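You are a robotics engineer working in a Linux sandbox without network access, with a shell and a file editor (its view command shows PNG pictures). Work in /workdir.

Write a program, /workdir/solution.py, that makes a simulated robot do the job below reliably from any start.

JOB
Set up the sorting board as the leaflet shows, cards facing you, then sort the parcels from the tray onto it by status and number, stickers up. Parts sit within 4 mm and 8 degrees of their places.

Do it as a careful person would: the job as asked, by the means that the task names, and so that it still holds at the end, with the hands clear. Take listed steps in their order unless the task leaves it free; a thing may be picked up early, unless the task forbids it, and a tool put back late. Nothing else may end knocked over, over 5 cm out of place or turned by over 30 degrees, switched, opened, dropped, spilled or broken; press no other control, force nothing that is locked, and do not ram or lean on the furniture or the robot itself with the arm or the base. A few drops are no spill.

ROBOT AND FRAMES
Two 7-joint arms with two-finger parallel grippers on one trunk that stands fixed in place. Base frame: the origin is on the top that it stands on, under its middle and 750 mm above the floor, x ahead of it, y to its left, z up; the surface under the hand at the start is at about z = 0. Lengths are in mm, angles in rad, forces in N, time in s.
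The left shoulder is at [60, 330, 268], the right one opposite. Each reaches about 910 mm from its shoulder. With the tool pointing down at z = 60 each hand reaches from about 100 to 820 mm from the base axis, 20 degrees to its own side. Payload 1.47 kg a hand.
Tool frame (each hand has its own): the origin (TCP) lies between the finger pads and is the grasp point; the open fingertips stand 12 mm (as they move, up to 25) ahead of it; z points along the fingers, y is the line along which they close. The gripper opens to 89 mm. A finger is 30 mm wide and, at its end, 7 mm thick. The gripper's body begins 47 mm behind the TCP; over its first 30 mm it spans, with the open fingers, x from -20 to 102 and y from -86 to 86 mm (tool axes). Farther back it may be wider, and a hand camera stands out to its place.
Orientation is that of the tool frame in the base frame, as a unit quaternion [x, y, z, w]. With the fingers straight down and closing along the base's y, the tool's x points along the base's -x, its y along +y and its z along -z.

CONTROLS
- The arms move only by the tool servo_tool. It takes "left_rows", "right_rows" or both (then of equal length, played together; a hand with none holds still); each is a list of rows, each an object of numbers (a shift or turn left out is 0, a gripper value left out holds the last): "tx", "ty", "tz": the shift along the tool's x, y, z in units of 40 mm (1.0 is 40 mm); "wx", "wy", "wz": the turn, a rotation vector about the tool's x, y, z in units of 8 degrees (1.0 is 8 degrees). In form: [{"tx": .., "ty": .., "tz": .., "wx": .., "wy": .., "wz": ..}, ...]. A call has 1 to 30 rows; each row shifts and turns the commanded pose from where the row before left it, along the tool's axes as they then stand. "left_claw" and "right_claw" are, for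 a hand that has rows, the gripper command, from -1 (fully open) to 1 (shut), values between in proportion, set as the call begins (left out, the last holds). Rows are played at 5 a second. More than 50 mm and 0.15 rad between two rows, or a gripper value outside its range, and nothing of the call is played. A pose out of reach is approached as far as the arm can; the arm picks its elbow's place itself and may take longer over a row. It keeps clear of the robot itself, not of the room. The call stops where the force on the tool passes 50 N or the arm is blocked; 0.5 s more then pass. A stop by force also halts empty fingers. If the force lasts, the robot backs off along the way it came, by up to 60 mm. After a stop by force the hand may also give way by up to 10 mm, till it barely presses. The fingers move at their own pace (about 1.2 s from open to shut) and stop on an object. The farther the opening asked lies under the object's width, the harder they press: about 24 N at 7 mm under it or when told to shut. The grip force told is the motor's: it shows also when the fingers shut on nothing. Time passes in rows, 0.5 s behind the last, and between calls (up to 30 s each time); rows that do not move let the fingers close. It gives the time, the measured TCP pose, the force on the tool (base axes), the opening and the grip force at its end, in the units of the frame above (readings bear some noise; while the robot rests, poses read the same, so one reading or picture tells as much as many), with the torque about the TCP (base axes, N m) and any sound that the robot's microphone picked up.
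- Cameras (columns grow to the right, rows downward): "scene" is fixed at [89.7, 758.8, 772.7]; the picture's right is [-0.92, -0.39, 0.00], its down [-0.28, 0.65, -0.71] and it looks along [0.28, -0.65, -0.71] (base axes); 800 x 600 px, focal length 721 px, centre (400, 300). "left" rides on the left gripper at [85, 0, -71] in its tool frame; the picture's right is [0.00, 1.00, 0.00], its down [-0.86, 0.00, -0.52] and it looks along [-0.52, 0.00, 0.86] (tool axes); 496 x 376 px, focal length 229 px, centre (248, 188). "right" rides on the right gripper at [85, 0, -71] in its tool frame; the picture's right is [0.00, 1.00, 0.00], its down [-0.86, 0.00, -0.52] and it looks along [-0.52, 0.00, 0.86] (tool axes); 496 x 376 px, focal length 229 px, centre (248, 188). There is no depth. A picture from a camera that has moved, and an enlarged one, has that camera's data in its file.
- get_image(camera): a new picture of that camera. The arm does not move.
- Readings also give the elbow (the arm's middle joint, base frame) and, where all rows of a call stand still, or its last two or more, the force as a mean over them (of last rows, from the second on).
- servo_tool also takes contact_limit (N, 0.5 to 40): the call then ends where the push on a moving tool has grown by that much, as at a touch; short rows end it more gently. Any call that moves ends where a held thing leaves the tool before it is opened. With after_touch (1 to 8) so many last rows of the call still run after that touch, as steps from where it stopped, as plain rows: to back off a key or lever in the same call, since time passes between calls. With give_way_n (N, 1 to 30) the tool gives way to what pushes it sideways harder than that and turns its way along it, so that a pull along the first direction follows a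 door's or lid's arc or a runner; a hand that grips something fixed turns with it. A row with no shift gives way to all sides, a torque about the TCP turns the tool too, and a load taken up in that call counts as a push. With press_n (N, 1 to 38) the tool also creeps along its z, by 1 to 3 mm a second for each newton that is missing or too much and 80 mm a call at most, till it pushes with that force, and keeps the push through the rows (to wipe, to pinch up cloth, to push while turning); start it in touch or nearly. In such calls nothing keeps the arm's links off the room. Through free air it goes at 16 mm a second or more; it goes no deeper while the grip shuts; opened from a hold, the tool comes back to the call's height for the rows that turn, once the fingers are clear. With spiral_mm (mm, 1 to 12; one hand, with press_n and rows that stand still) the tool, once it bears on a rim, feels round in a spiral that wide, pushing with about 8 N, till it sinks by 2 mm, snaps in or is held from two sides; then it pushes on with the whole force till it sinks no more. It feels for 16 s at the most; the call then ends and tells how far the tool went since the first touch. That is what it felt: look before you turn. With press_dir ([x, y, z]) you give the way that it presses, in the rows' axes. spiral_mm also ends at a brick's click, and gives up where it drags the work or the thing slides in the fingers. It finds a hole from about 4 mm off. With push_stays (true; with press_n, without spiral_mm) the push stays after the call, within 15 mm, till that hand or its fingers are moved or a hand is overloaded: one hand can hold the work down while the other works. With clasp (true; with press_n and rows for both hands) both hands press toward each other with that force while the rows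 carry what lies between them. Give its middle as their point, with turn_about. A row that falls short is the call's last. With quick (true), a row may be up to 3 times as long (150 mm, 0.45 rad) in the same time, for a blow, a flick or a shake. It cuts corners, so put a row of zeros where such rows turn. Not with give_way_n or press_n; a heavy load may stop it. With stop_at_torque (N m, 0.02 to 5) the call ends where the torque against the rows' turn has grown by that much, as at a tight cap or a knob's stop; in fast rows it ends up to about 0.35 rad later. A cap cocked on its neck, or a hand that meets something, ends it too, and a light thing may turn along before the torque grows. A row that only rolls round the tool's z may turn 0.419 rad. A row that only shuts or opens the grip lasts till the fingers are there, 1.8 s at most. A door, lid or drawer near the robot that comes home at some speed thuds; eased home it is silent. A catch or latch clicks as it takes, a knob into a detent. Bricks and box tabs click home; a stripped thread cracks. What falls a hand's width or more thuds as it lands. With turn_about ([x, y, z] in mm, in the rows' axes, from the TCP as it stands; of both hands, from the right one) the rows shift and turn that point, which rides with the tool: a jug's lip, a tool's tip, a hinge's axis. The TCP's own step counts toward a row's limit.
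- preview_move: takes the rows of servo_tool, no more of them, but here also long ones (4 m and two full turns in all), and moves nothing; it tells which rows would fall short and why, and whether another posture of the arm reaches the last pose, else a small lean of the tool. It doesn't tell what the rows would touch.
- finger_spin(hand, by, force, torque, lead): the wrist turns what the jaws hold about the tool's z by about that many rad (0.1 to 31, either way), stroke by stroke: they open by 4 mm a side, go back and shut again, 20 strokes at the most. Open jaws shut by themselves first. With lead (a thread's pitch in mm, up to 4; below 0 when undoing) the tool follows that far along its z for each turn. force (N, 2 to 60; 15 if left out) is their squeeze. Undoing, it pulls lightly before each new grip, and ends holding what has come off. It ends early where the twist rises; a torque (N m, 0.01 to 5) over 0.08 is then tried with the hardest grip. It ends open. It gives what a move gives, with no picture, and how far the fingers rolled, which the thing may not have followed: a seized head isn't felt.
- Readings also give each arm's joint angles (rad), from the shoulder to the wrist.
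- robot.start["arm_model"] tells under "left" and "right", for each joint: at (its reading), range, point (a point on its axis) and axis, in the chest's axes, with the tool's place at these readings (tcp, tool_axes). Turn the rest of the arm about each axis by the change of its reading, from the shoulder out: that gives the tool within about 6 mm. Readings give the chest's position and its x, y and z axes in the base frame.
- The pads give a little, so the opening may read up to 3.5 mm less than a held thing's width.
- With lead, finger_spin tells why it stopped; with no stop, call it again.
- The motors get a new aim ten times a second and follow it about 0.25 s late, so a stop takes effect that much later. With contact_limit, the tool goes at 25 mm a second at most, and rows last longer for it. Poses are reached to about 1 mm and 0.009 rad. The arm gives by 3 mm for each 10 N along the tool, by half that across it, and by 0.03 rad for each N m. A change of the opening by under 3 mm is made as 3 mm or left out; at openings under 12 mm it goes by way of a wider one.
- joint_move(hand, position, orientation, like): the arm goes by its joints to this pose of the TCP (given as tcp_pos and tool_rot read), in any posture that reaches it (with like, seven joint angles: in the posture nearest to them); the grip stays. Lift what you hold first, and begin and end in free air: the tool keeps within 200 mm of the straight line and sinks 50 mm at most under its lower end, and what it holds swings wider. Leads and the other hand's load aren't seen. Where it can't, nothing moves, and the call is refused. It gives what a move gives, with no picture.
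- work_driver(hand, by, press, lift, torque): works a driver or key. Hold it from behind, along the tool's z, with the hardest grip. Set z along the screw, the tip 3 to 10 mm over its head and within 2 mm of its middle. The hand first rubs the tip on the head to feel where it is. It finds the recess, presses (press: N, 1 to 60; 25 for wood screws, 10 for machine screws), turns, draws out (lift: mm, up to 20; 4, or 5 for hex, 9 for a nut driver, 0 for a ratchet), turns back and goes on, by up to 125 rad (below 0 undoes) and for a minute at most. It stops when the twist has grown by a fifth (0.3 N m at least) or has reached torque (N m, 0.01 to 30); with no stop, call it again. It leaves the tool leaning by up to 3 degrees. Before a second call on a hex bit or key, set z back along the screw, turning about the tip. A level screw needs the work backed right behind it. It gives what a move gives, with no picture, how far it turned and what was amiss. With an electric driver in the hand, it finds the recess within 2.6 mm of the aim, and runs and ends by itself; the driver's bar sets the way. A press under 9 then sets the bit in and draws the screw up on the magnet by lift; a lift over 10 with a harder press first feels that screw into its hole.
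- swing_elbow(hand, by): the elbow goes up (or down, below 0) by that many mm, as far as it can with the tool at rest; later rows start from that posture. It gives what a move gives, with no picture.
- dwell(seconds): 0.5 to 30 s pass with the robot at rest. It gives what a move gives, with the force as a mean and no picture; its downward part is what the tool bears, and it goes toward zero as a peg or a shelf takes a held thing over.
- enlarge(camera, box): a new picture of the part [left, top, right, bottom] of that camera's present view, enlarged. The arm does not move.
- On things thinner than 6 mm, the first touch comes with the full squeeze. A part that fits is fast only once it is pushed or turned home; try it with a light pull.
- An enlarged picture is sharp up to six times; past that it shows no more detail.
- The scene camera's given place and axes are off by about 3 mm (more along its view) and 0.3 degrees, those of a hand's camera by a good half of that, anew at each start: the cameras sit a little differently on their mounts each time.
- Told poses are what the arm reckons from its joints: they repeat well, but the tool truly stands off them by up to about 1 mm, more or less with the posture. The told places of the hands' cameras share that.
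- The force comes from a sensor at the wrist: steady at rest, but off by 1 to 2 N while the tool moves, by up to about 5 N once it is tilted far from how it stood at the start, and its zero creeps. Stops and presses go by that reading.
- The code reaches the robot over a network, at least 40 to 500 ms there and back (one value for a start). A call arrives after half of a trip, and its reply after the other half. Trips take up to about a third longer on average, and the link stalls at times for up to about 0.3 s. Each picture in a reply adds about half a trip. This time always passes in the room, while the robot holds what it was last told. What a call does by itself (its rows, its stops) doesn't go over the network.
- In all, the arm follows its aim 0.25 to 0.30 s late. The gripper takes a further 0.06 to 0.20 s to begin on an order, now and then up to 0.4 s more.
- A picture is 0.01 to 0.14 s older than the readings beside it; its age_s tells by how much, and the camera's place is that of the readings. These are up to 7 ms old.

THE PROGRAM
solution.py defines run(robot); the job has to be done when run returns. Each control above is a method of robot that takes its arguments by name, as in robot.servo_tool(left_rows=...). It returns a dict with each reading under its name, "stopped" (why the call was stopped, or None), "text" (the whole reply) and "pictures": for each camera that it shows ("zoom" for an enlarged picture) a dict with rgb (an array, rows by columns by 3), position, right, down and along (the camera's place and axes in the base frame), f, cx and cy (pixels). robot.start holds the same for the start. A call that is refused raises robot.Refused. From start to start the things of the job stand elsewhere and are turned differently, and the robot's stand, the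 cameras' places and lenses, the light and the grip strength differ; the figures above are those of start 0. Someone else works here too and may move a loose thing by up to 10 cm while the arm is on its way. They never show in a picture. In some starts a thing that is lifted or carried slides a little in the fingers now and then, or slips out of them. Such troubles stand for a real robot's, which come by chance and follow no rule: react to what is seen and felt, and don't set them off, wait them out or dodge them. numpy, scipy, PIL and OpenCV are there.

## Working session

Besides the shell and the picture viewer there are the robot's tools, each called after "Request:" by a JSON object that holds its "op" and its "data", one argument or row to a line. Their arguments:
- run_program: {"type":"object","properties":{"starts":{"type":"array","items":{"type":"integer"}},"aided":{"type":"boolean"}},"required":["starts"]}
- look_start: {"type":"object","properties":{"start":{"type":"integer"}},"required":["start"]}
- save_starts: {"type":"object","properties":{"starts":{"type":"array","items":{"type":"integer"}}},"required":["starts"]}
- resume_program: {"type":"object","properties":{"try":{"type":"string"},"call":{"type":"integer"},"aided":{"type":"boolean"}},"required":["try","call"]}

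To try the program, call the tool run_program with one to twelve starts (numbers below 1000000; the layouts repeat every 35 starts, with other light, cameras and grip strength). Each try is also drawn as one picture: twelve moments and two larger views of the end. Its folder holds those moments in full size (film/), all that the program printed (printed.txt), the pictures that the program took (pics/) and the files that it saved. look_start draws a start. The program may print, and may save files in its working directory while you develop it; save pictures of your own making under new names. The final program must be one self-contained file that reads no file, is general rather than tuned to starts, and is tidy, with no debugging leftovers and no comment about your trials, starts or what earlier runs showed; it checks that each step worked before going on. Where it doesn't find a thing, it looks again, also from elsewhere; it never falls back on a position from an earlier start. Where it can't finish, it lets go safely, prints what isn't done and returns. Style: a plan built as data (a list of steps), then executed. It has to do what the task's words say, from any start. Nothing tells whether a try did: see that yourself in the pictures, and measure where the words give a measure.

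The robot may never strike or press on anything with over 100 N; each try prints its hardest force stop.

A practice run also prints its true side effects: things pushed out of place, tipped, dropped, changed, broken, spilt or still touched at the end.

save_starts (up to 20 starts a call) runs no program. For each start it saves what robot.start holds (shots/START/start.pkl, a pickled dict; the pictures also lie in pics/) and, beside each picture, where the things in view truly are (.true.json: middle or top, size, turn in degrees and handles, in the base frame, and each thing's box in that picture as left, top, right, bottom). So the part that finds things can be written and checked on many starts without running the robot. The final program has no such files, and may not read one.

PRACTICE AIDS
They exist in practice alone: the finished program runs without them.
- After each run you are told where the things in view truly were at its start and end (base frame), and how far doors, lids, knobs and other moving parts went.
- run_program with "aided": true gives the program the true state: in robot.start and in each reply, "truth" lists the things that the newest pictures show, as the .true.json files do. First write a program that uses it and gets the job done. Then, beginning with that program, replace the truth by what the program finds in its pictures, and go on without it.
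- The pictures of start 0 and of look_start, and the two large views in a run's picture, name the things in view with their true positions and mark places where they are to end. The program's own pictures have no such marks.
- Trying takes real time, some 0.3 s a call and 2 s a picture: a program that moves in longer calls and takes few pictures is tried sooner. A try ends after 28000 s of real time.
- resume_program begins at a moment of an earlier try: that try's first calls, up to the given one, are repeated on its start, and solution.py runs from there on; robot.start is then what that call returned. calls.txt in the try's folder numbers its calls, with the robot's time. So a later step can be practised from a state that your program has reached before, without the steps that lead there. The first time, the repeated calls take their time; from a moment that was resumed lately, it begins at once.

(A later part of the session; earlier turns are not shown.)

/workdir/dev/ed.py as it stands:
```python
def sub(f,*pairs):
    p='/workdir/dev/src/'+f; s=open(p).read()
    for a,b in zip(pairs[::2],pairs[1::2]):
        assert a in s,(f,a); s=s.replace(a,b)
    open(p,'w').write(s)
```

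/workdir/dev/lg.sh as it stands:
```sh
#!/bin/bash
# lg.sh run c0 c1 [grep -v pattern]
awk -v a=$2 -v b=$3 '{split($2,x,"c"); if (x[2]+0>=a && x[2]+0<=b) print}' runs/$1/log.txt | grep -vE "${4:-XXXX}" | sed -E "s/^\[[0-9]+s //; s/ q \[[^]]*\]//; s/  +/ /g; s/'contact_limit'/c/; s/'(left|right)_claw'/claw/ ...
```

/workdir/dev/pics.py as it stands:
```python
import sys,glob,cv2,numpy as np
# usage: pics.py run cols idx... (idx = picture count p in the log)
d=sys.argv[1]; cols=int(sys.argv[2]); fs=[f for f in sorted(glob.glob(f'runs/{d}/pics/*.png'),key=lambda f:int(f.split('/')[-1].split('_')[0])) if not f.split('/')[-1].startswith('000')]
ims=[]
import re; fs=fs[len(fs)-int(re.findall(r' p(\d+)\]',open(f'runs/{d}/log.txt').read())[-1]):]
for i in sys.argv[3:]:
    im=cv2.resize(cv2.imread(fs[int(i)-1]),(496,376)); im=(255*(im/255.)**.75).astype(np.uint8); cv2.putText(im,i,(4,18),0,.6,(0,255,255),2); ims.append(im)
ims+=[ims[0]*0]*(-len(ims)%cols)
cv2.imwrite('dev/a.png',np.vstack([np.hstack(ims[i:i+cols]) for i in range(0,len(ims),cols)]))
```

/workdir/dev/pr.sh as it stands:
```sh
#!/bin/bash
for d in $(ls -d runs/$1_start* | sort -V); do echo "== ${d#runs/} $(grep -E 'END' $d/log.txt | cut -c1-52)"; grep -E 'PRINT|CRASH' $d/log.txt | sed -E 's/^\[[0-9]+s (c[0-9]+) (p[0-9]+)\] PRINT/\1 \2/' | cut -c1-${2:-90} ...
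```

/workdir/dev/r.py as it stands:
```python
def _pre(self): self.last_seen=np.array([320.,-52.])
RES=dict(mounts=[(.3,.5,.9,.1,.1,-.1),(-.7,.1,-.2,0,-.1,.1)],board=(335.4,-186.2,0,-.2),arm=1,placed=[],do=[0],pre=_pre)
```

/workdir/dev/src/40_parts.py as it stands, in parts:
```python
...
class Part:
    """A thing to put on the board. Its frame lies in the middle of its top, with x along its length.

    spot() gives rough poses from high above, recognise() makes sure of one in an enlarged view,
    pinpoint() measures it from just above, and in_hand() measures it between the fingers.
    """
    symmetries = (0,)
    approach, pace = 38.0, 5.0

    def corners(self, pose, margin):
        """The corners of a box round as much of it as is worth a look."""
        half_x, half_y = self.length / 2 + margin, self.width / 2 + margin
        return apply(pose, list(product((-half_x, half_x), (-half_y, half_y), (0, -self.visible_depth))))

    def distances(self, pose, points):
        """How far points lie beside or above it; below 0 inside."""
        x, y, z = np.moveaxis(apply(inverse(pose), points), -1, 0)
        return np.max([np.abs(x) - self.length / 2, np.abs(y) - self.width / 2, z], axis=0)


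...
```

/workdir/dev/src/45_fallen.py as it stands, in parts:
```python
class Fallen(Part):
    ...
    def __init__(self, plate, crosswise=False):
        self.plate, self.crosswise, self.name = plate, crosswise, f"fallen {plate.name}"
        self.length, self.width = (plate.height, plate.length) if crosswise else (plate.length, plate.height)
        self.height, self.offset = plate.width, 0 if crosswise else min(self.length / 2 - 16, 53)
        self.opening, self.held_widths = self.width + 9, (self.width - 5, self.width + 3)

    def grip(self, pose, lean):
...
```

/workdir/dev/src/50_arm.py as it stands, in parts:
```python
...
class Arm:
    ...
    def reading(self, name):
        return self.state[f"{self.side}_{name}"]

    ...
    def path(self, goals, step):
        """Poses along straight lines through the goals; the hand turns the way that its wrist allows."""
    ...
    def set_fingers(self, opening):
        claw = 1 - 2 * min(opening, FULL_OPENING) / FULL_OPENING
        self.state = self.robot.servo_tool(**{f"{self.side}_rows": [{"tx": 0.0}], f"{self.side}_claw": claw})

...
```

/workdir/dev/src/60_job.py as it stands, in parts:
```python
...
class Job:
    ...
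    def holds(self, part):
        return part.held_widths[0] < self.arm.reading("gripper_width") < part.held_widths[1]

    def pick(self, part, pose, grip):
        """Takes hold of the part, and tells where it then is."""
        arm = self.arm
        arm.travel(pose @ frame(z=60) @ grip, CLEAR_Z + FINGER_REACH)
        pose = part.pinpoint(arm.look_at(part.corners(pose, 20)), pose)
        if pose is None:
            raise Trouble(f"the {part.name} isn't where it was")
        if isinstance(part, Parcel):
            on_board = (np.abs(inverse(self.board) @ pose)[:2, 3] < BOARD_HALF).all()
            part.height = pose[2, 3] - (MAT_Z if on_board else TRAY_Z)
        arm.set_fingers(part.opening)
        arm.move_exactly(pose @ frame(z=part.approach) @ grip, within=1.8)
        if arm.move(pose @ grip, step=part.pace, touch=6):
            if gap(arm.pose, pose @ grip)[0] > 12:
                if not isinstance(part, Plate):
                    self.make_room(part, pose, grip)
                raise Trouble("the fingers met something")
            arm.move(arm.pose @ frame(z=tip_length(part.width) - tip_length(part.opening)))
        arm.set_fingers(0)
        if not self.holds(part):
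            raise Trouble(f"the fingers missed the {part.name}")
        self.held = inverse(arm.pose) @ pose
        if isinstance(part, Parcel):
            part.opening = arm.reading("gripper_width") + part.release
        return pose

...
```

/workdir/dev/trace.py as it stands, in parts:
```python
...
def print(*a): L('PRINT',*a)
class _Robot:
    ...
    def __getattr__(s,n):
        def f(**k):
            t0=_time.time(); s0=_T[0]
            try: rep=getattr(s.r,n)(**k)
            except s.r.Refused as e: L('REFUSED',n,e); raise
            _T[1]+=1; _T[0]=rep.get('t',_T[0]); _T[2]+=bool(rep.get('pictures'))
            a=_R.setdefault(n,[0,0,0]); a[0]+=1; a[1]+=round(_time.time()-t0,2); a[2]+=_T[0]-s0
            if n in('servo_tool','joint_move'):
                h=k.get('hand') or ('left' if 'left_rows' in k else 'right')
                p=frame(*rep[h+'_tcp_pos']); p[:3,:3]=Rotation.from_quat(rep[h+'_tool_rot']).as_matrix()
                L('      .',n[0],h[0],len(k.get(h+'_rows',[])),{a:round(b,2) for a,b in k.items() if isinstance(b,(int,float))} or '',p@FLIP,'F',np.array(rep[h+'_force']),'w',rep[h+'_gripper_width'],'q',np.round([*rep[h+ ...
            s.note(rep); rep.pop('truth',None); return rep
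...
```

Request:
{"op": "resume_program", "data": {
  "try": "013_start7",
  "call": 66,
  "aided": true
}}

```text
start 7: the program ran to its end; ended at 652 s after 351 calls; force stops 0; side effects: sort divider broken; picture: runs/019_start7/film.png
truly, at the start (base frame, mm): sorting board middle [336.0, -187.0, 16.0], turned -90.0 degrees; short divider middle [264.0, -475.0, 31.0], turned -87.0 degrees; short divider middle [266.0, -509.0, 31.0], turned -87.0 degrees; short divider middle [268.0, -543.0, 31.0], turned -87.0 degrees; short divider middle [270.0, -577.0, 31.0], turned -87.0 degrees; short divider middle [272.0, -611.0, 31.0], turned -87.0 degrees; lane card middle [476.0, -574.0, 43.0], turned -87.0 degrees; lane card middle [432.0, -489.0, 43.0], turned -87.0 degrees; lane card middle [470.0, -486.0, 43.0], turned -87.0 degrees; lane card middle [438.0, -577.0, 43.0], turned -87.0 degrees; small parcel middle [461.0, 93.0, 25.0], turned -91.0 degrees; small parcel middle [249.0, 93.0, 28.0], turned -91.0 degrees; small parcel middle [461.0, 171.0, 25.0], turned -94.0 degrees; small parcel middle [461.0, 327.0, 21.0], turned -93.0 degrees; small parcel middle [355.0, 249.0, 27.0], turned -88.0 degrees; small parcel middle [355.0, 171.0, 24.0], turned -91.0 degrees
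truly, at the end (base frame, mm): sorting board middle [336.0, -187.0, 16.0], turned -90.0 degrees; short divider middle [325.0, -13.0, 33.0], turned 72.0 degrees; short divider middle [309.0, -146.0, 44.0], turned -89.0 degrees; short divider middle [268.0, -541.0, 31.0], turned -86.0 degrees; short divider middle [270.0, -575.0, 31.0], turned -86.0 degrees; short divider middle [273.0, -609.0, 31.0], turned -86.0 degrees; lane card middle [476.0, -572.0, 43.0], turned -86.0 degrees; lane card middle [432.0, -486.0, 43.0], turned -86.0 degrees; lane card middle [470.0, -484.0, 43.0], turned -86.0 degrees; lane card middle [438.0, -574.0, 43.0], turned -86.0 degrees; small parcel middle [461.0, 93.0, 25.0], turned -91.0 degrees; small parcel middle [249.0, 249.0, 22.0], turned -86.0 degrees; small parcel middle [249.0, 93.0, 28.0], turned -91.0 degrees; small parcel middle [461.0, 171.0, 25.0], turned -94.0 degrees; small parcel middle [461.0, 327.0, 21.0], turned -93.0 degrees; small parcel middle [355.0, 249.0, 27.0], turned -88.0 degrees
```

```bash
cd /workdir && dev/pr.sh 019 150; W=190 dev/lg.sh 019_start7 0 45 'TRUTH (small|lane|sorting)|TRUTH short divider 2[67]' | head -90
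```

```text
== 019_start7 [652s c351 p134] END real 775.26 cpu 47.03 06:32:11 
c38 p12 divider 1: it had fallen over
c66 p29 divider 1: the fallen divider isn't where it was
c92 p45 divider 1: the fallen divider isn't where it was
c218 p90 divider 1: the divider doesn't go down into its place
c304 p109 divider 1: stopped in row 12 (right hand): the held thing left the tool; the commanded pose is now the measured one
c318 p116 divider 1: the fallen divider isn't where it was
c333 p124 divider 1: the divider isn't where it was
c351 p134 divider 1: the fallen divider isn't where it was
c0 p0] TRUTH short divider 305 -107 24 1 90 5 278 45
c2 p2] >> put divider 1
c3 p2] . s r 2 <373.4 -53 220.1 0.5 -0.6 0> F [ 0.2 -0.2 -0.1] w 88.90
c4 p2] . j r 0 <274.5 14 300.7 -0.1 -24.1 0.1> F [-0.4 -0.8 0.2] w 88.90
c6 p4] bfit <335.4 -186.2 0 -0.2 0 0> -> <336.2 -187 -2 -0.3 0 0> [25 22 18 36] [25 22 18 36]
c7 p5] fit <324.2 13.1 59.3 -0.3 0 0> -> (<331.9 12.2 60.1 0 0 0>, ([3 0 1 0]))
c7 p5] inspect divider 1 False board <336.2 -187 0 -0.3 0 0> sticker 
c8 p5] . j r 0 <348.4 -52.2 388.4 0 -16.1 -0.1> F [ 0.1 -0.5 -0.1] w 88.90
c11 p8] bfit <303.5 -106.5 25 1.4 0 0> -> <306 -106.8 20.7 0.9 5.3 1.1> [ 4 4 22 26] [ 4 4 22 26]
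c11 p8] find divider -> (fallen divider, <306 -106.8 20.7 0.9 5.3 1.1>)
c11 p8] >> stand_up fallen divider <306 -106.8 20.7 0.9 5.3 1.1>
c11 p8] choose_grip fallen divider <306 -106.8 20.7 0.9 5.3 1.1> -> (0.86, right, <53 0 15.1 0 0 0>, 0)
c12 p8] . s r 8 <365.3 -106.6 134.3 0.9 5.3 1.2> F [ 0.1 0. -0.3] w 88.90
c13 p8] . s r 2 <365.7 -107.5 91.3 0.9 5.3 1.1> F [ 0.3 -0.2 -0.3] w 88.90
c14 p9] bfit <306 -106.8 20.7 0.9 5.3 1.1> -> <305.6 -105.6 24.5 1.1 3.1 0.1> [ 4 4 25 27] [ 4 4 25 27]
c15 p9] . s r 1 {claw: -0.21} <365.5 -107.7 91 0.9 5.3 1.1> F [ 0.2 -0.2 -0.3] w 53.70
c16 p9] . s r 2 <362.4 -103.8 92.2 1.3 3.4 0.2> F [ 0.1 -0.3 -0.4] w 53.70
c17 p9] . s r 24 {c: 6} <359.3 -104.5 37 1.3 3.1 -0.1> F [ 0.1 -0.2 0.2] w 53.70
c18 p9] . s r 1 {claw: 1} <359.9 -104.2 38.5 0.9 3 0> F [-0.4 0.2 4.4] w 43.10
c18 p9] TRUTH short divider 306 -104 24 2 90 5 278 45
c18 p9] pick fallen divider <306 -106.8 20.7 0.9 5.3 1.1> <53 0 15.1 0 0 0> -> <305.6 -105.6 24.5 1.1 3.1 0.1>
c18 p9] >> hand_over fallen divider
c19 p9] . s r 10 <359.6 -104.4 217.9 0.9 3 0> F [ 0.1 -0.1 -0.3] w 43.10
c19 p9] TRUTH short divider 305 -105 203 2 90 5 278 45
c20 p9] . s r 7 <404.2 -13.6 233.9 -0.2 0.2 45.2> F [ 0.3 -0.3 -0.4] w 43.10
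c20 p9] TRUTH short divider 350 -1 222 -90 45 5 278 45
c21 p10] TRUTH short divider 351 -1 222 -90 45 5 278 45
c21 p10] in_hand fallen divider <-53.5 -0.5 -16.8 0.2 0.2 0> -> <-53.5 0 -16.8 0 0 0>
c22 p10] . s l 29 <297.1 53.3 272.2 179.9 0.1 44.9> F [-0.3 -0.7 -0.5] w 88.90
c23 p11] fit <350 15.9 235.9 180 0 45> -> (<350.4 14.1 237.7 -179.7 -0.3 45>, ([ 3 0 13 15]))
c24 p11] . s l 1 {claw: 0.46} <297 53.3 272.1 179.9 0.1 44.9> F [-0.1 -0.6 -0.5] w 24.00
c25 p11] . s l 2 <297.7 35 259.9 -179.6 -0.5 45> F [-0.2 -0.4 0.2] w 24.00
c26 p11] . s l 9 {c: 6} <298.2 8.2 232.3 -179.7 -0.1 45.3> F [-0.4 -0.2 -0.4] w 24.00
c27 p11] . s l 1 {claw: 1} <298.1 8.3 232 -179.7 -0.2 45.2> F [ 0. -0.1 -0.4] w 4.80
c27 p11] TRUTH short divider 350 -1 223 -89 45 5 278 45
c27 p11] pick divider <350 15.9 235.9 180 0 45> <53 0 -8 0 0 0> -> <350.4 14.1 237.7 -179.7 -0.3 45>
c28 p11] . s r 1 {claw: -0.19} <404 -13.6 233.6 -0.2 0.1 45> F [ 0.1 -0.1 -0.4] w 52.80
c28 p11] TRUTH short divider 350 -1 222 -90 48 5 278 45
c29 p11] . s r 7 <404.1 -98.5 318.8 -0.2 0.1 45> F [ 0.2 -0.1 -0.4] w 52.80
c30 p11] . s r 1 {claw: -1} <404.1 -98.3 318.8 -0.2 0.1 45> F [ 0.3 -0.1 -0.4] w 88.90
c31 p11] . j r 0 <349.3 -450.1 359.7 -0.2 -0.1 0> F [ 0. -0.4 -0.4] w 88.90
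c31 p11] >> put_back divider <324 -36.9 77 -0.3 0 0>
c32 p11] . s l 29 <376.1 -37.1 141.7 -0.2 -0.3 0.2> F [ 0.2 -0.7 -0.3] w 4.40
c32 p11] TRUTH short divider 324 -38 128 90 3 5 278 45
c33 p12] fit <323.7 -36.9 149.5 -0.2 -0.3 0.2> -> (<323.7 -36.9 149.5 -0.2 -0.3 0.2>, ([3 0 0 0]))
c33 p12] in_hand divider <-52.3 0.3 8.1 0 0 -0.2> -> <-52.4 0 8.1 0 0 0>
c34 p12] . s l 11 {c: 6} <375.5 -36.9 91.6 -0.3 0.3 0> F [ 0.3 -0.1 -0.1] w 4.40
c34 p12] TRUTH short divider 324 -37 78 90 3 5 278 45
c35 p12] . s l 21 {c: 4} <376.5 -37.6 66.6 -0.2 -0.5 0.3> F [-0.1 -0.3 0.6] w 4.40 stopped in row 20 TOUCH
c35 p12] TRUTH short divider 325 -38 52 90 3 5 278 45
c35 p12] lower <376.4 -37.2 68.9 -0.3 0 0> 23 -> -2.28
c36 p12] . s l 1 {claw: 0.5} <376.5 -37.6 66.5 -0.2 -0.5 0.3> F [ 0.1 -0.3 -0.3] w 22.00
c36 p12] TRUTH short divider 325 -33 52 90 10 5 278 45
c37 p12] . s l 4 <376.4 -37.6 135.4 -0.2 -0.5 0.2> F [ 0.3 -0.2 -0.4] w 22.00
c37 p12] TRUTH short divider 325 -12 33 71 87 5 278 45
c38 p12] . s l 1 {claw: -1} <376.4 -37.5 134.9 -0.2 -0.5 0.3> F [ 0.1 0. -0.4] w 88.90
c38 p12] PRINT divider 1: it had fallen over
c38 p12] >> put divider 1
c39 p12] . s l 2 <375.9 -36.5 220 -0.2 -0.5 0.2> F [ 0.5 -0.4 -0.1] w 88.90
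c40 p12] . j l 0 <275.5 13.9 301.2 0.1 -24.1 0> F [ 0.1 0.4 -0.2] w 88.90
c42 p14] bfit <336.2 -187 0 -0.3 0 0> -> <335 -187.9 0.4 -0.1 0 0> [24 17 18 36] [24 17 18 36]
c43 p15] fit <322.4 12.1 59.3 -0.1 0 0> -> (<330.6 10.4 62.2 -0.3 0 0>, ([ 1 0 0 21]))
c43 p15] inspect divider 1 False board <335 -187.9 0 -0.1 0 0> sticker 
c44 p15] . j l 0 <348.3 -37.5 388.2 0 -16 0> F [ 0.3 -0.2 0.2] w 88.90
```

View /workdir/runs/019_start7/film.png

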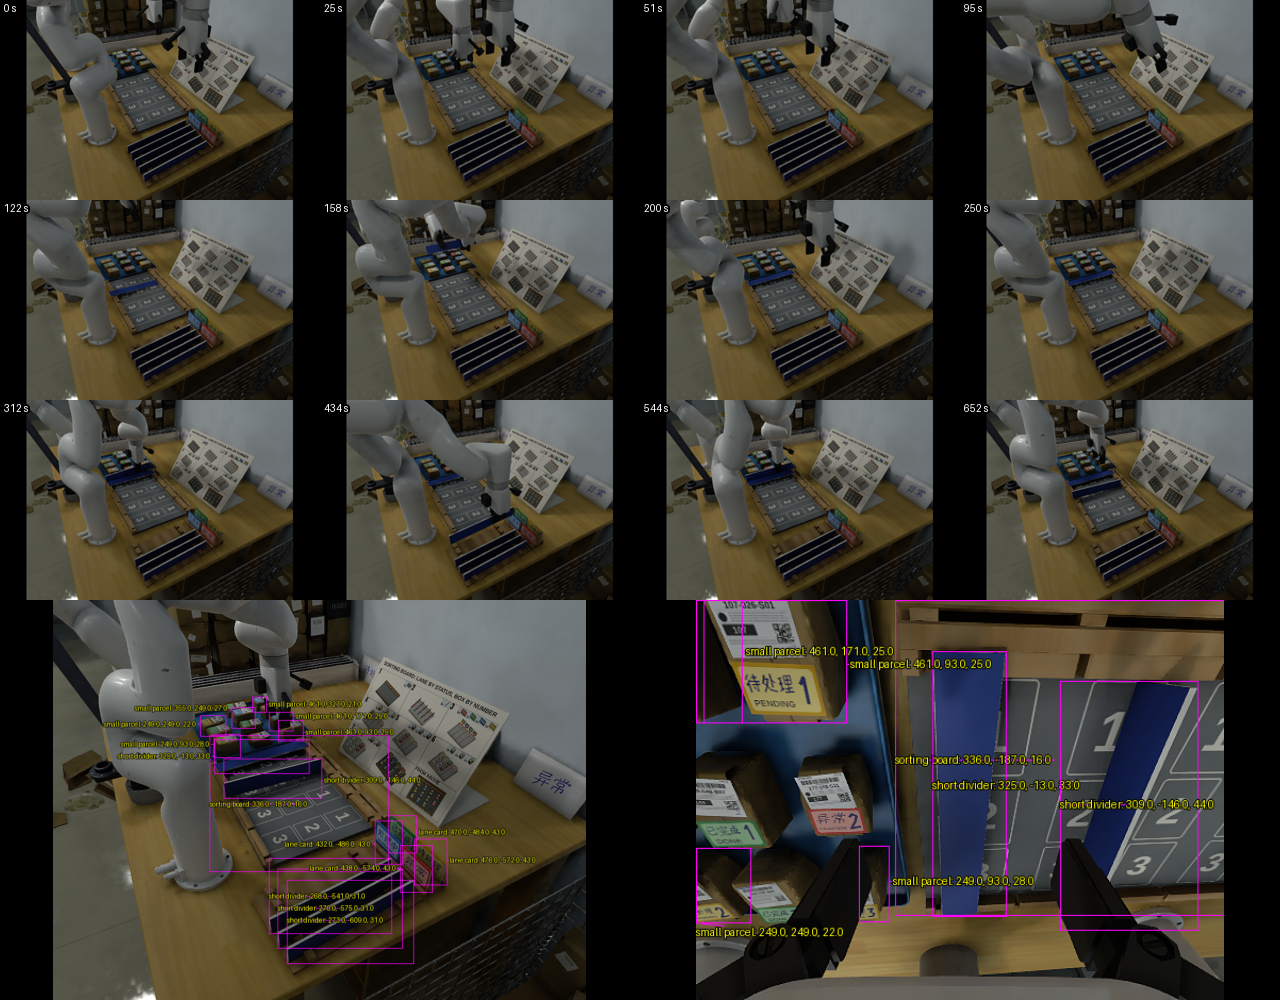

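```bash
cd /workdir && sed -n '80,88p' runs/019_start7/calls.txt; cat > solution.py <<'E'
def run(robot):
    r = robot.dwell(seconds=1)
    print(r["text"])
E
```

```text
80 127.7 s enlarge
81 129.4 s servo_tool
82 130.5 s servo_tool
83 136.1 s servo_tool
84 138.1 s servo_tool
85 140.9 s servo_tool
86 143.0 s servo_tool
87 143.2 s enlarge
88 149.8 s servo_tool
```

Request:
{"op": "resume_program", "data": {
  "try": "019_start7",
  "call": 83
}}

```text
start 7: the program ran to its end; ended at 138 s after 1 calls; force stops 0; side effects: sort board is still touched; picture: runs/020_start7/film.png
truly, at the start (base frame, mm): sorting board middle [336.0, -187.0, 16.0], turned -90.0 degrees; short divider middle [264.0, -475.0, 31.0], turned -87.0 degrees; short divider middle [266.0, -509.0, 31.0], turned -87.0 degrees; short divider middle [268.0, -543.0, 31.0], turned -87.0 degrees; short divider middle [270.0, -577.0, 31.0], turned -87.0 degrees; short divider middle [272.0, -611.0, 31.0], turned -87.0 degrees; lane card middle [476.0, -574.0, 43.0], turned -87.0 degrees; lane card middle [432.0, -489.0, 43.0], turned -87.0 degrees; lane card middle [470.0, -486.0, 43.0], turned -87.0 degrees; lane card middle [438.0, -577.0, 43.0], turned -87.0 degrees; small parcel middle [461.0, 93.0, 25.0], turned -91.0 degrees; small parcel middle [249.0, 93.0, 28.0], turned -91.0 degrees; small parcel middle [461.0, 171.0, 25.0], turned -94.0 degrees; small parcel middle [461.0, 327.0, 21.0], turned -93.0 degrees; small parcel middle [355.0, 249.0, 27.0], turned -88.0 degrees; small parcel middle [355.0, 171.0, 24.0], turned -91.0 degrees
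truly, at the end (base frame, mm): sorting board middle [336.0, -187.0, 16.0], turned -90.0 degrees; short divider middle [305.0, -107.0, 24.0], turned 1.0 degrees; short divider middle [266.0, -508.0, 31.0], turned -86.0 degrees; short divider middle [268.0, -542.0, 31.0], turned -86.0 degrees; short divider middle [270.0, -576.0, 31.0], turned -86.0 degrees; short divider middle [272.0, -610.0, 31.0], turned -86.0 degrees; lane card middle [476.0, -573.0, 43.0], turned -86.0 degrees; lane card middle [432.0, -488.0, 43.0], turned -86.0 degrees; lane card middle [470.0, -485.0, 43.0], turned -86.0 degrees; lane card middle [438.0, -575.0, 43.0], turned -86.0 degrees; small parcel middle [461.0, 93.0, 25.0], turned -91.0 degrees; small parcel middle [249.0, 249.0, 22.0], turned -86.0 degrees; small parcel middle [249.0, 93.0, 28.0], turned -91.0 degrees; small parcel middle [461.0, 171.0, 25.0], turned -94.0 degrees; small parcel middle [461.0, 327.0, 21.0], turned -93.0 degrees; small parcel middle [355.0, 249.0, 27.0], turned -88.0 degrees
t: 137.7
left_tcp_pos: [350.3, 450.1, 359.9]
left_tool_rot: [1.0, 0.001, -0.001, -0.001]
left_force: [0.1, -0.3, -0.2]
left_mean force: [0.12, -0.08, -0.37]
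left_wrist_torque: [0.04, 0.02, 0.0]
left_gripper_width: 88.9
left_finger_force: 0.0
left_joint angles: [-0.091, -0.564, -0.211, 2.164, -0.115, 1.532, -0.264]
left_elbow: [-53.9, 331.2, 542.9]
right_tcp_pos: [359.3, -104.3, 37.1]
right_tool_rot: [1.0, 0.01, -0.027, 0.001]
right_force: [0.1, 0.0, 0.1]
right_mean force: [0.11, -0.08, 0.04]
right_wrist_torque: [0.03, 0.02, 0.0]
right_gripper_width: 53.7
right_finger_force: 0.2
right_joint angles: [0.78, 0.103, -0.14, 2.555, 0.089, 0.531, 0.541]
right_elbow: [122.9, -277.9, 554.0]
chest position: [0.0, 0.1, 268.1]
chest axes: [[1.0, 0.0, 0.0], [0.0, 1.0, 0.0], [0.0, 0.0, 1.0]]
```

Request:
{"op": "resume_program", "data": {
  "try": "019_start7",
  "call": 85
}}

```text
start 7: the program ran to its end; ended at 143 s after 1 calls; force stops 0; side effects: sort divider is still touched; picture: runs/021_start7/film.png
truly, at the start (base frame, mm): sorting board middle [336.0, -187.0, 16.0], turned -90.0 degrees; short divider middle [264.0, -475.0, 31.0], turned -87.0 degrees; short divider middle [266.0, -509.0, 31.0], turned -87.0 degrees; short divider middle [268.0, -543.0, 31.0], turned -87.0 degrees; short divider middle [270.0, -577.0, 31.0], turned -87.0 degrees; short divider middle [272.0, -611.0, 31.0], turned -87.0 degrees; lane card middle [476.0, -574.0, 43.0], turned -87.0 degrees; lane card middle [432.0, -489.0, 43.0], turned -87.0 degrees; lane card middle [470.0, -486.0, 43.0], turned -87.0 degrees; lane card middle [438.0, -577.0, 43.0], turned -87.0 degrees; small parcel middle [461.0, 93.0, 25.0], turned -91.0 degrees; small parcel middle [249.0, 93.0, 28.0], turned -91.0 degrees; small parcel middle [461.0, 171.0, 25.0], turned -94.0 degrees; small parcel middle [461.0, 327.0, 21.0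], turned -93.0 degrees; small parcel middle [355.0, 249.0, 27.0], turned -88.0 degrees; small parcel middle [355.0, 171.0, 24.0], turned -91.0 degrees
truly, at the end (base frame, mm): sorting board middle [336.0, -187.0, 16.0], turned -90.0 degrees; short divider middle [306.0, -104.0, 203.0], turned 2.0 degrees; short divider middle [266.0, -508.0, 31.0], turned -86.0 degrees; short divider middle [268.0, -542.0, 31.0], turned -86.0 degrees; short divider middle [270.0, -576.0, 31.0], turned -86.0 degrees; short divider middle [272.0, -610.0, 31.0], turned -86.0 degrees; lane card middle [476.0, -573.0, 43.0], turned -86.0 degrees; lane card middle [432.0, -488.0, 43.0], turned -86.0 degrees; lane card middle [470.0, -485.0, 43.0], turned -86.0 degrees; lane card middle [438.0, -575.0, 43.0], turned -86.0 degrees; small parcel middle [461.0, 93.0, 25.0], turned -91.0 degrees; small parcel middle [249.0, 249.0, 22.0], turned -86.0 degrees; small parcel middle [249.0, 93.0, 28.0], turned -91.0 degrees; small parcel middle [461.0, 171.0, 25.0], turned -94.0 degrees; small parcel middle [461.0, 327.0, 21.0], turned -93.0 degrees; small parcel middle [355.0, 249.0, 27.0], turned -88.0 degrees
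t: 142.5
left_tcp_pos: [350.3, 450.1, 359.9]
left_tool_rot: [1.0, 0.001, -0.001, -0.001]
left_force: [0.3, 0.2, -0.3]
left_mean force: [0.12, -0.09, -0.42]
left_wrist_torque: [-0.02, 0.05, 0.0]
left_gripper_width: 88.9
left_finger_force: 0.0
left_joint angles: [-0.091, -0.564, -0.211, 2.164, -0.115, 1.532, -0.264]
left_elbow: [-53.9, 331.2, 542.9]
right_tcp_pos: [359.8, -104.1, 217.5]
right_tool_rot: [1.0, 0.008, -0.026, 0.0]
right_force: [0.2, -0.2, -0.3]
right_mean force: [0.1, -0.18, -0.3]
right_wrist_torque: [0.03, 0.04, -0.01]
right_gripper_width: 43.1
right_finger_force: 24.7
right_joint angles: [0.819, -0.274, -0.176, 2.344, -0.017, 1.112, 0.642]
right_elbow: [45.9, -357.9, 564.0]
chest position: [0.0, 0.1, 268.1]
chest axes: [[1.0, 0.0, 0.0], [0.0, 1.0, 0.0], [0.0, 0.0, 1.0]]
```

Request:
{"op": "resume_program", "data": {
  "try": "019_start7",
  "call": 104
}}

```text
start 7: the program ran to its end; ended at 185 s after 1 calls; force stops 0; side effects: sort divider broken; picture: runs/022_start7/film.png
truly, at the start (base frame, mm): sorting board middle [336.0, -187.0, 16.0], turned -90.0 degrees; short divider middle [264.0, -475.0, 31.0], turned -87.0 degrees; short divider middle [266.0, -509.0, 31.0], turned -87.0 degrees; short divider middle [268.0, -543.0, 31.0], turned -87.0 degrees; short divider middle [270.0, -577.0, 31.0], turned -87.0 degrees; short divider middle [272.0, -611.0, 31.0], turned -87.0 degrees; lane card middle [476.0, -574.0, 43.0], turned -87.0 degrees; lane card middle [432.0, -489.0, 43.0], turned -87.0 degrees; lane card middle [470.0, -486.0, 43.0], turned -87.0 degrees; lane card middle [438.0, -577.0, 43.0], turned -87.0 degrees; small parcel middle [461.0, 93.0, 25.0], turned -91.0 degrees; small parcel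 middle [249.0, 93.0, 28.0], turned -91.0 degrees; small parcel middle [461.0, 171.0, 25.0], turned -94.0 degrees; small parcel middle [461.0, 327.0, 21.0], turned -93.0 degrees; small parcel middle [355.0, 249.0, 27.0], turned -88.0 degrees; small parcel middle [355.0, 171.0, 24.0], turned -91.0 degrees
truly, at the end (base frame, mm): sorting board middle [336.0, -187.0, 16.0], turned -90.0 degrees; short divider middle [325.0, -11.0, 33.0], turned 71.0 degrees; short divider middle [266.0, -508.0, 31.0], turned -86.0 degrees; short divider middle [268.0, -542.0, 31.0], turned -86.0 degrees; short divider middle [270.0, -576.0, 31.0], turned -86.0 degrees; short divider middle [272.0, -610.0, 31.0], turned -86.0 degrees; lane card middle [476.0, -573.0, 43.0], turned -86.0 degrees; lane card middle [432.0, -488.0, 43.0], turned -86.0 degrees; lane card middle [470.0, -485.0, 43.0], turned -86.0 degrees; lane card middle [438.0, -575.0, 43.0], turned -86.0 degrees; small parcel middle [461.0, 93.0, 25.0], turned -91.0 degrees; small parcel middle [249.0, 249.0, 22.0], turned -86.0 degrees; small parcel middle [249.0, 93.0, 28.0], turned -91.0 degrees; small parcel middle [461.0, 171.0, 25.0], turned -94.0 degrees; small parcel middle [461.0, 327.0, 21.0], turned -93.0 degrees; small parcel middle [355.0, 249.0, 27.0], turned -88.0 degrees
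t: 184.6
left_tcp_pos: [376.9, -37.4, 142.0]
left_tool_rot: [1.0, -0.003, 0.0, 0.001]
left_force: [0.1, -0.2, -0.1]
left_mean force: [-0.03, -0.16, -0.26]
left_wrist_torque: [0.03, 0.01, 0.0]
left_gripper_width: 88.9
left_finger_force: 0.1
left_joint angles: [0.442, 0.169, 0.431, 2.115, -0.091, 0.874, 0.92]
left_elbow: [138.1, 269.1, 549.0]
right_tcp_pos: [349.8, -449.8, 359.4]
right_tool_rot: [1.0, -0.002, 0.0, 0.001]
right_force: [0.1, -0.3, -0.4]
right_mean force: [0.01, -0.27, -0.39]
right_wrist_torque: [0.03, 0.03, -0.01]
right_gripper_width: 88.9
right_finger_force: 0.1
right_joint angles: [-0.387, -0.55, -0.003, 2.169, -0.003, 1.522, -0.387]
right_elbow: [-40.9, -289.0, 545.0]
chest position: [0.0, 0.1, 268.1]
chest axes: [[1.0, 0.0, 0.0], [0.0, 1.0, 0.0], [0.0, 0.0, 1.0]]
```

```bash
cd /workdir && W=150 dev/lg.sh 019_start7 44 220 'TRUTH (small|lane|sorting)|TRUTH short divider 2[67]|\. j |bfit <33[456]|claw.: -1|in_hand|>> put ' | grep -E 'fit <3[0-9.]+ -?[0-9.]+ [23][0-9]|PRINT|TOUCH|>>|pick|lower|find|claw' | head -70
```

```text
c47 p18] bfit <323.5 -12.4 25 0 0 0> -> <325.1 -13.1 28.9 -0.2 1.4 18.4> [ 3 1 27 29] [ 3 1 27 29]
c48 p19] bfit <375 -12.4 25 0 0 0> -> <374.9 -37.4 475.2 -0.3 -1.4 -86.5> [ 0 0 24 24] [ 0 0 24 24]
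c52 p22] bfit <323.3 -13.1 25 179.7 0 0> -> <325.9 -13.2 29.8 179.7 -1.7 12.6> [ 1 3 28 26] [ 1 3 28 26]
c53 p23] bfit <374.8 -13.4 25 180 0 0> -> <374.8 -13.4 25 180 35 0> [ 0 0 15 2] [ 0 0 15 2]
c61 p28] bfit <324.7 -9.4 25 0 0 0> -> <326.2 -10 26.8 0.5 1.7 -3.6> [ 4 4 25 21] [ 4 4 25 21]
c61 p28] find divider -> (fallen divider, <326.2 -10 26.8 0.5 1.7 -3.6>)
c61 p28] >> stand_up fallen divider <326.2 -10 26.8 0.5 1.7 -3.6>
c64 p29] bfit <326.2 -10 26.8 0.5 1.7 -3.6> -> <325.6 -13.1 30.3 -0.4 -0.5 10.1> [ 4 1 22 27] [ 4 1 22 27]
c66 p29] PRINT divider 1: the fallen divider isn't where it was
c75 p35] bfit <325 -12.2 25 179.5 0 0> -> <327.2 -12 26.6 179.5 -2.6 14.1> [ 1 3 27 27] [ 1 3 27 27]
c79 p38] bfit <324.8 -12.1 25 179.5 0 0> -> <326.3 -12.6 27.1 179.6 -1.2 -16.9> [ 1 4 27 28] [ 1 4 27 28]
c83 p41] bfit <324.8 -14.8 25 179.4 0 0> -> <325.7 -13.1 30.3 179.6 0.9 -7.1> [ 2 4 29 29] [ 2 4 29 29]
c87 p44] bfit <322 -11.7 25 179.5 0 0> -> <318.7 -11.8 13.7 179.6 -3.6 -0.3> [ 4 3 28 21] [ 4 3 28 21]
c87 p44] find divider -> (fallen divider, <318.7 -11.8 13.7 179.6 -3.6 -0.3>)
c87 p44] >> stand_up fallen divider <318.7 -11.8 13.7 179.6 -3.6 -0.3>
c92 p45] PRINT divider 1: the fallen divider isn't where it was
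c101 p51] bfit <324.7 -12.3 25 179.6 0 0> -> <325.6 -12.3 28.6 179.5 -0.5 17.7> [ 1 3 27 20] [ 1 3 27 20]
c105 p54] bfit <324.9 -12 25 179.7 0 0> -> <326.1 -11.9 28 179.6 -1.5 13.5> [ 1 3 27 21] [ 1 3 27 21]
c109 p57] bfit <324.5 -14.8 25 179.3 0 0> -> <325.3 -13.2 30.5 179.4 0.4 -7.3> [ 2 4 29 29] [ 2 4 29 29]
c113 p60] bfit <322.6 -12.5 25 179.7 0 0> -> <319 -11.4 14.5 179.6 -3.5 -0.9> [ 4 2 27 22] [ 4 2 27 22]
c117 p63] bfit <324.8 -8.9 25 179.7 0 0> -> <325.9 -10.1 27.2 -179.5 -1.7 4> [ 4 2 29 25] [ 4 2 29 25]
c121 p66] bfit <322.1 -15.3 25 179.4 0 0> -> <324.5 -13.4 29.4 179.5 0.5 -6.9> [ 1 3 28 29] [ 1 3 28 29]
c136 p76] find divider -> (divider, <265.7 -506.9 50.3 3.6 0 0>)
c140 p77] . s r 1 {claw: 0.46} <318.1 -503.1 100.7 3.8 0.1 0.2> F [ 0. -0.4 -0.2] w 23.50
c143 p77] . s r 1 {claw: 1} <319.4 -503.9 40.9 3.7 0.1 0.3> F [ 0. -0.6 0. ] w 4.40
c143 p77] pick divider <265.7 -506.9 50.3 3.6 0 0> <53 0 -9 0 0 0> -> <265.8 -506.5 50.3 3.5 0 0>
c152 p79] . s r 21 {c: 4} <376.7 13.3 60.8 -0.2 0.5 -0.1> F [ 0. -0.4 -0.1] w 4.40 stopped in row 11 TOUCH
c152 p79] lower <376.9 13.1 50 -0.2 0 0> 23 -> 10.79
c155 p79] . s r 30 {c: 11} <377.2 22 65 -0.1 0.7 0> F [ 0.1 -0.2 0.4] w 4.40 stopped in row 30 TOUCH
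c163 p81] . s r 22 {c: 4} <377.5 12.7 60.2 -0.3 -0.1 -0.1> F [-0.2 -0.1 0.6] w 4.40 stopped in row 11 TOUCH
c163 p81] lower <377.2 13.3 47.3 -0.2 0 0> 23 -> 12.90
c166 p81] . s r 30 {c: 11} <377.9 23.1 65 0.1 0.6 -0.2> F [-0.2 -0.3 0.7] w 4.40 stopped in row 29 TOUCH
c174 p83] . s r 22 {c: 4} <375.4 13.7 64 -0.2 0.5 0> F [ 0.2 -0.4 -0.1] w 4.40 stopped in row 7 TOUCH
c174 p83] lower <375.3 13.3 47.3 -0.2 0 0> 23 -> 16.70
c177 p83] . s r 30 {c: 11} <377.1 22.9 65.2 -0.1 0.5 -0.1> F [-0.1 -0.2 0. ] w 4.40 stopped in row 29 TOUCH
c185 p85] . s r 21 {c: 4} <378.3 14.5 64.7 -0.1 0.2 -0.1> F [ 0.1 -0.5 0.2] w 4.40 stopped in row 6 TOUCH
c185 p85] lower <378.2 13.3 47.5 -0.2 0 0> 23 -> 17.20
c188 p85] . s r 30 {c: 11} <377.9 23.1 65.2 -0.1 0.5 -0.1> F [-0.1 -0.3 0. ] w 4.40 stopped in row 30 TOUCH
c196 p87] . s r 22 {c: 4} <377.3 14.9 64.6 0.2 0.1 0> F [ 0.2 -0.7 0.8] w 4.40 stopped in row 7 TOUCH
c196 p87] lower <376.9 15.2 47.5 -0.1 0 0> 23 -> 17.10
c199 p87] . s r 30 {c: 11} <376.7 23.3 65.1 0 0.5 -0.1> F [-0.4 -0.5 0.7] w 4.40 stopped in row 29 TOUCH
c207 p89] . s r 21 {c: 4} <378.1 11.2 60.5 -0.3 0.3 -0.1> F [ 0. -0.1 0.8] w 4.40 stopped in row 9 TOUCH
c207 p89] lower <377 11.2 47.4 -0.1 0 0> 23 -> 13.10
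c210 p89] . s r 30 {c: 11} <376.8 23.2 65 -0.2 0.3 -0.1> F [-0.1 -0.2 0.4] w 4.40 stopped in row 29 TOUCH
c210 p89] >> put_back divider <265.8 -506.5 50.3 3.5 0 0>
c215 p90] . s r 22 {c: 4} <320.7 -502.4 55.1 3.9 -0.2 0.5> F [-0.1 -0.8 -0.2] w 4.40 stopped in row 7 TOUCH
c215 p90] lower <320.9 -503.2 38.3 3.5 0 0> 23 -> 16.81
c216 p90] . s r 1 {claw: 0.5} <320.7 -502.4 55.1 3.8 -0.2 0.5> F [-0.1 -0.3 0.1] w 22.00
c218 p90] PRINT divider 1: the divider doesn't go down into its place
```

```bash
cd /workdir && python3 dev/pics.py 019_start7 3 9 10 11 12 29 45
```

```text
(no output)
```

View /workdir/dev/a.png

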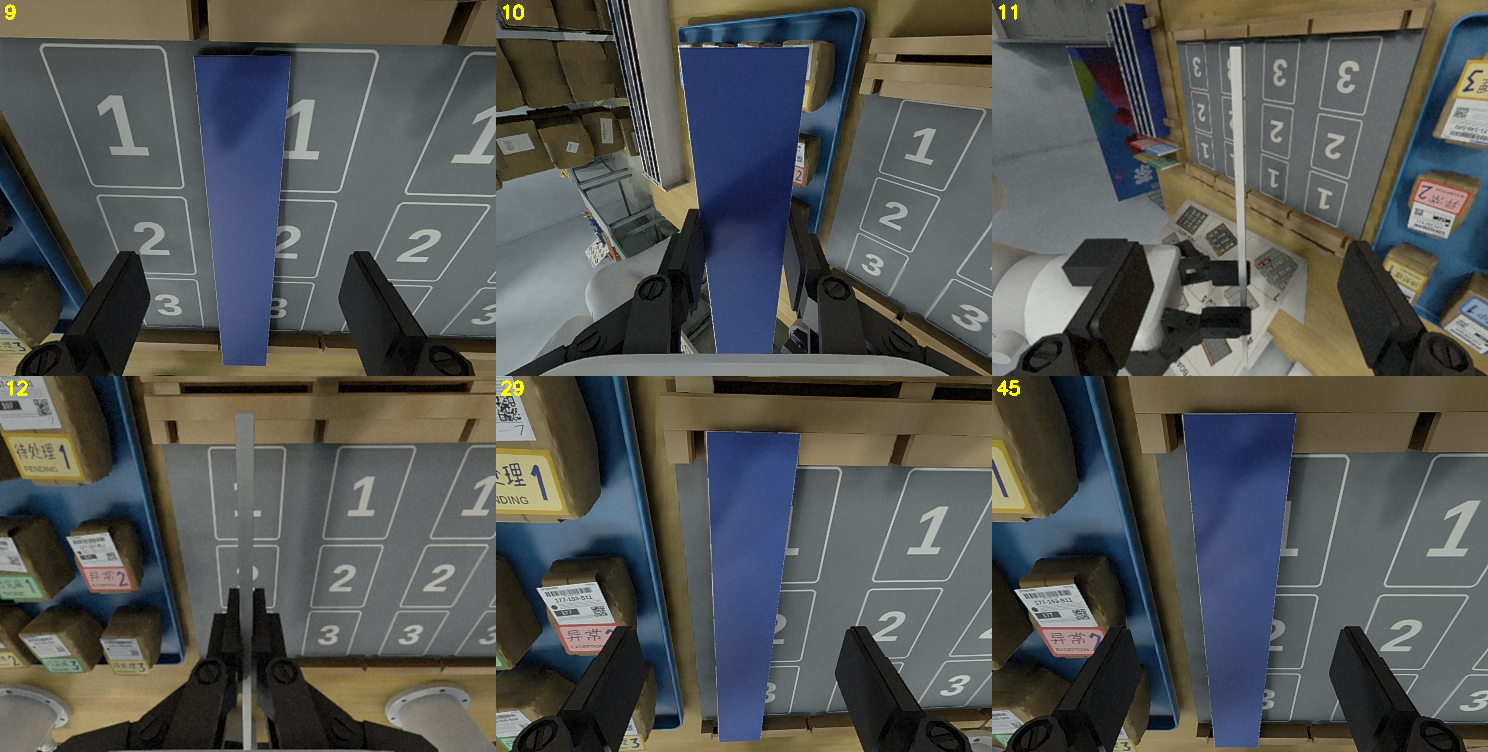

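```bash
cd /workdir && cat > solution.py <<'E'
def run(robot):
    r = robot.servo_tool(right_rows=[{"tx":0.0}], right_claw=-0.25)
    r = robot.servo_tool(right_rows=[{"tz":-1.0}])
    r = robot.dwell(seconds=1)
E
```

```text
(no output)
```

Request:
{"op": "resume_program", "data": {
  "try": "019_start7",
  "call": 84
}}

```text
start 7: the program ran to its end; ended at 143 s after 3 calls; force stops 0; side effects: none; picture: runs/023_start7/film.png
truly, at the start (base frame, mm): sorting board middle [336.0, -187.0, 16.0], turned -90.0 degrees; short divider middle [264.0, -475.0, 31.0], turned -87.0 degrees; short divider middle [266.0, -509.0, 31.0], turned -87.0 degrees; short divider middle [268.0, -543.0, 31.0], turned -87.0 degrees; short divider middle [270.0, -577.0, 31.0], turned -87.0 degrees; short divider middle [272.0, -611.0, 31.0], turned -87.0 degrees; lane card middle [476.0, -574.0, 43.0], turned -87.0 degrees; lane card middle [432.0, -489.0, 43.0], turned -87.0 degrees; lane card middle [470.0, -486.0, 43.0], turned -87.0 degrees; lane card middle [438.0, -577.0, 43.0], turned -87.0 degrees; small parcel middle [461.0, 93.0, 25.0], turned -91.0 degrees; small parcel middle [249.0, 93.0, 28.0], turned -91.0 degrees; small parcel middle [461.0, 171.0, 25.0], turned -94.0 degrees; small parcel middle [461.0, 327.0, 21.0], turned -93.0 degrees; small parcel middle [355.0, 249.0, 27.0], turned -88.0 degrees; small parcel middle [355.0, 171.0, 24.0], turned -91.0 degrees
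truly, at the end (base frame, mm): sorting board middle [336.0, -187.0, 16.0], turned -90.0 degrees; short divider middle [305.0, -104.0, 24.0], turned 1.0 degrees; short divider middle [266.0, -508.0, 31.0], turned -86.0 degrees; short divider middle [268.0, -542.0, 31.0], turned -86.0 degrees; short divider middle [270.0, -576.0, 31.0], turned -86.0 degrees; short divider middle [272.0, -610.0, 31.0], turned -86.0 degrees; lane card middle [476.0, -573.0, 43.0], turned -86.0 degrees; lane card middle [432.0, -488.0, 43.0], turned -86.0 degrees; lane card middle [470.0, -485.0, 43.0], turned -86.0 degrees; lane card middle [438.0, -575.0, 43.0], turned -86.0 degrees; small parcel middle [461.0, 93.0, 25.0], turned -91.0 degrees; small parcel middle [249.0, 249.0, 22.0], turned -86.0 degrees; small parcel middle [249.0, 93.0, 28.0], turned -91.0 degrees; small parcel middle [461.0, 171.0, 25.0], turned -94.0 degrees; small parcel middle [461.0, 327.0, 21.0], turned -93.0 degrees; small parcel middle [355.0, 249.0, 27.0], turned -88.0 degrees
```

```bash
cd /workdir && cat > solution.py <<'E'
def run(robot):
    r = robot.dwell(seconds=20)
    print(r["right_gripper_width"], r["right_finger_force"])
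E
```

```text
(no output)
```

Request:
{"op": "resume_program", "data": {
  "try": "019_start7",
  "call": 92
}}

```text
start 7: the program ran to its end; ended at 176 s after 1 calls; force stops 0; side effects: sort divider is still touched; picture: runs/024_start7/film.png
truly, at the start (base frame, mm): sorting board middle [336.0, -187.0, 16.0], turned -90.0 degrees; short divider middle [264.0, -475.0, 31.0], turned -87.0 degrees; short divider middle [266.0, -509.0, 31.0], turned -87.0 degrees; short divider middle [268.0, -543.0, 31.0], turned -87.0 degrees; short divider middle [270.0, -577.0, 31.0], turned -87.0 degrees; short divider middle [272.0, -611.0, 31.0], turned -87.0 degrees; lane card middle [476.0, -574.0, 43.0], turned -87.0 degrees; lane card middle [432.0, -489.0, 43.0], turned -87.0 degrees; lane card middle [470.0, -486.0, 43.0], turned -87.0 degrees; lane card middle [438.0, -577.0, 43.0], turned -87.0 degrees; small parcel middle [461.0, 93.0, 25.0], turned -91.0 degrees; small parcel middle [249.0, 93.0, 28.0], turned -91.0 degrees; small parcel middle [461.0, 171.0, 25.0], turned -94.0 degrees; small parcel middle [461.0, 327.0, 21.0], turned -93.0 degrees; small parcel middle [355.0, 249.0, 27.0], turned -88.0 degrees; small parcel middle [355.0, 171.0, 24.0], turned -91.0 degrees
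truly, at the end (base frame, mm): sorting board middle [336.0, -187.0, 16.0], turned -90.0 degrees; short divider middle [351.0, -1.0, 222.0], turned -90.0 degrees; short divider middle [266.0, -508.0, 31.0], turned -86.0 degrees; short divider middle [268.0, -542.0, 31.0], turned -86.0 degrees; short divider middle [270.0, -576.0, 31.0], turned -86.0 degrees; short divider middle [272.0, -610.0, 31.0], turned -86.0 degrees; lane card middle [476.0, -573.0, 43.0], turned -86.0 degrees; lane card middle [432.0, -488.0, 43.0], turned -86.0 degrees; lane card middle [470.0, -485.0, 43.0], turned -86.0 degrees; lane card middle [438.0, -575.0, 43.0], turned -86.0 degrees; small parcel middle [461.0, 93.0, 25.0], turned -91.0 degrees; small parcel middle [249.0, 249.0, 22.0], turned -86.0 degrees; small parcel middle [249.0, 93.0, 28.0], turned -91.0 degrees; small parcel middle [461.0, 171.0, 25.0], turned -94.0 degrees; small parcel middle [461.0, 327.0, 21.0], turned -93.0 degrees; small parcel middle [355.0, 249.0, 27.0], turned -88.0 degrees
43.1 24.4
```

```bash
cd /workdir && cat > solution.py <<'E'
def run(robot):
    def p(r): print(r["right_gripper_width"], r["right_finger_force"], r["left_gripper_width"], r["left_finger_force"], [(t['centre'],t['tilt'],t['size']) for t in r['truth'] if t['centre'][2]>100])
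    p(robot.servo_tool(right_rows=[{"tx":0.0}], right_claw=1-2*43/89))
    p(robot.dwell(seconds=1))
    p(robot.servo_tool(left_rows=[{"tx":0.0}], left_claw=1))
    p(robot.dwell(seconds=2))
    p(robot.servo_tool(right_rows=[{"tx":0.0}], right_claw=1-2*54/89))
    p(robot.dwell(seconds=2))
E
```

```text
(no output)
```

Request:
{"op": "resume_program", "data": {
  "try": "019_start7",
  "call": 92,
  "aided": true
}}

```text
start 7: the program ran to its end; ended at 167 s after 6 calls; force stops 0; side effects: none; picture: runs/025_start7/film.png
truly, at the start (base frame, mm): sorting board middle [336.0, -187.0, 16.0], turned -90.0 degrees; short divider middle [264.0, -475.0, 31.0], turned -87.0 degrees; short divider middle [266.0, -509.0, 31.0], turned -87.0 degrees; short divider middle [268.0, -543.0, 31.0], turned -87.0 degrees; short divider middle [270.0, -577.0, 31.0], turned -87.0 degrees; short divider middle [272.0, -611.0, 31.0], turned -87.0 degrees; lane card middle [476.0, -574.0, 43.0], turned -87.0 degrees; lane card middle [432.0, -489.0, 43.0], turned -87.0 degrees; lane card middle [470.0, -486.0, 43.0], turned -87.0 degrees; lane card middle [438.0, -577.0, 43.0], turned -87.0 degrees; small parcel middle [461.0, 93.0, 25.0], turned -91.0 degrees; small parcel middle [249.0, 93.0, 28.0], turned -91.0 degrees; small parcel middle [461.0, 171.0, 25.0], turned -94.0 degrees; small parcel middle [461.0, 327.0, 21.0], turned -93.0 degrees; small parcel middle [355.0, 249.0, 27.0], turned -88.0 degrees; small parcel middle [355.0, 171.0, 24.0], turned -91.0 degrees
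truly, at the end (base frame, mm): sorting board middle [336.0, -187.0, 16.0], turned -90.0 degrees; short divider middle [291.0, -10.0, 26.0], turned 0.0 degrees; short divider middle [266.0, -508.0, 31.0], turned -86.0 degrees; short divider middle [268.0, -542.0, 31.0], turned -86.0 degrees; short divider middle [270.0, -576.0, 31.0], turned -86.0 degrees; short divider middle [272.0, -610.0, 31.0], turned -86.0 degrees; lane card middle [476.0, -573.0, 43.0], turned -86.0 degrees; lane card middle [432.0, -488.0, 43.0], turned -86.0 degrees; lane card middle [470.0, -485.0, 43.0], turned -86.0 degrees; lane card middle [438.0, -575.0, 43.0], turned -86.0 degrees; small parcel middle [461.0, 93.0, 25.0], turned -91.0 degrees; small parcel middle [249.0, 249.0, 22.0], turned -86.0 degrees; small parcel middle [249.0, 93.0, 28.0], turned -91.0 degrees; small parcel middle [461.0, 171.0, 25.0], turned -94.0 degrees; small parcel middle [461.0, 327.0, 21.0], turned -93.0 degrees; small parcel middle [355.0, 249.0, 27.0], turned -88.0 degrees
42.9 0.1 24.0 0.0 []
42.9 0.1 24.0 0.1 []
42.9 0.2 0.0 22.8 []
42.9 0.1 0.0 22.9 []
53.9 0.0 0.0 22.8 []
53.9 0.0 0.0 22.8 []
```

```bash
cd /workdir && cat > /tmp/e.py <<'E'
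import sys; sys.path.insert(0,'/workdir/dev')
from ed import sub
sub('40_parts.py','    approach, pace = 38.0, 5.0\n','    approach, pace, shut = 38.0, 5.0, 0.0\n')
sub('45_fallen.py','''        self.opening, self.held_widths = self.width + 9, (self.width - 5, self.width + 3)
''','''        self.opening, self.shut = self.width + 9, self.width - 3
        self.held_widths = (self.width - 5, self.width + 3)
''')
sub('60_job.py','arm.set_fingers(0)','arm.set_fingers(part.shut)',
'''        return part.held_widths[0] < self.arm.reading("gripper_width") < part.held_widths[1]
''','''        least, most = part.held_widths
        return least < self.arm.reading("gripper_width") < most and self.arm.reading("finger_force") > 1.5
''')
E
python3 /tmp/e.py
sed -i "s/'w',rep\[h+'_gripper_width'\],/'w',rep[h+'_gripper_width'],round(rep[h+'_finger_force']),/" dev/trace.py
echo 'ATTEMPTS=2' >> dev/r.py
dev/mk.sh dev/trace.py dev/res.py dev/r.py
```

```text
1359 solution.py
```

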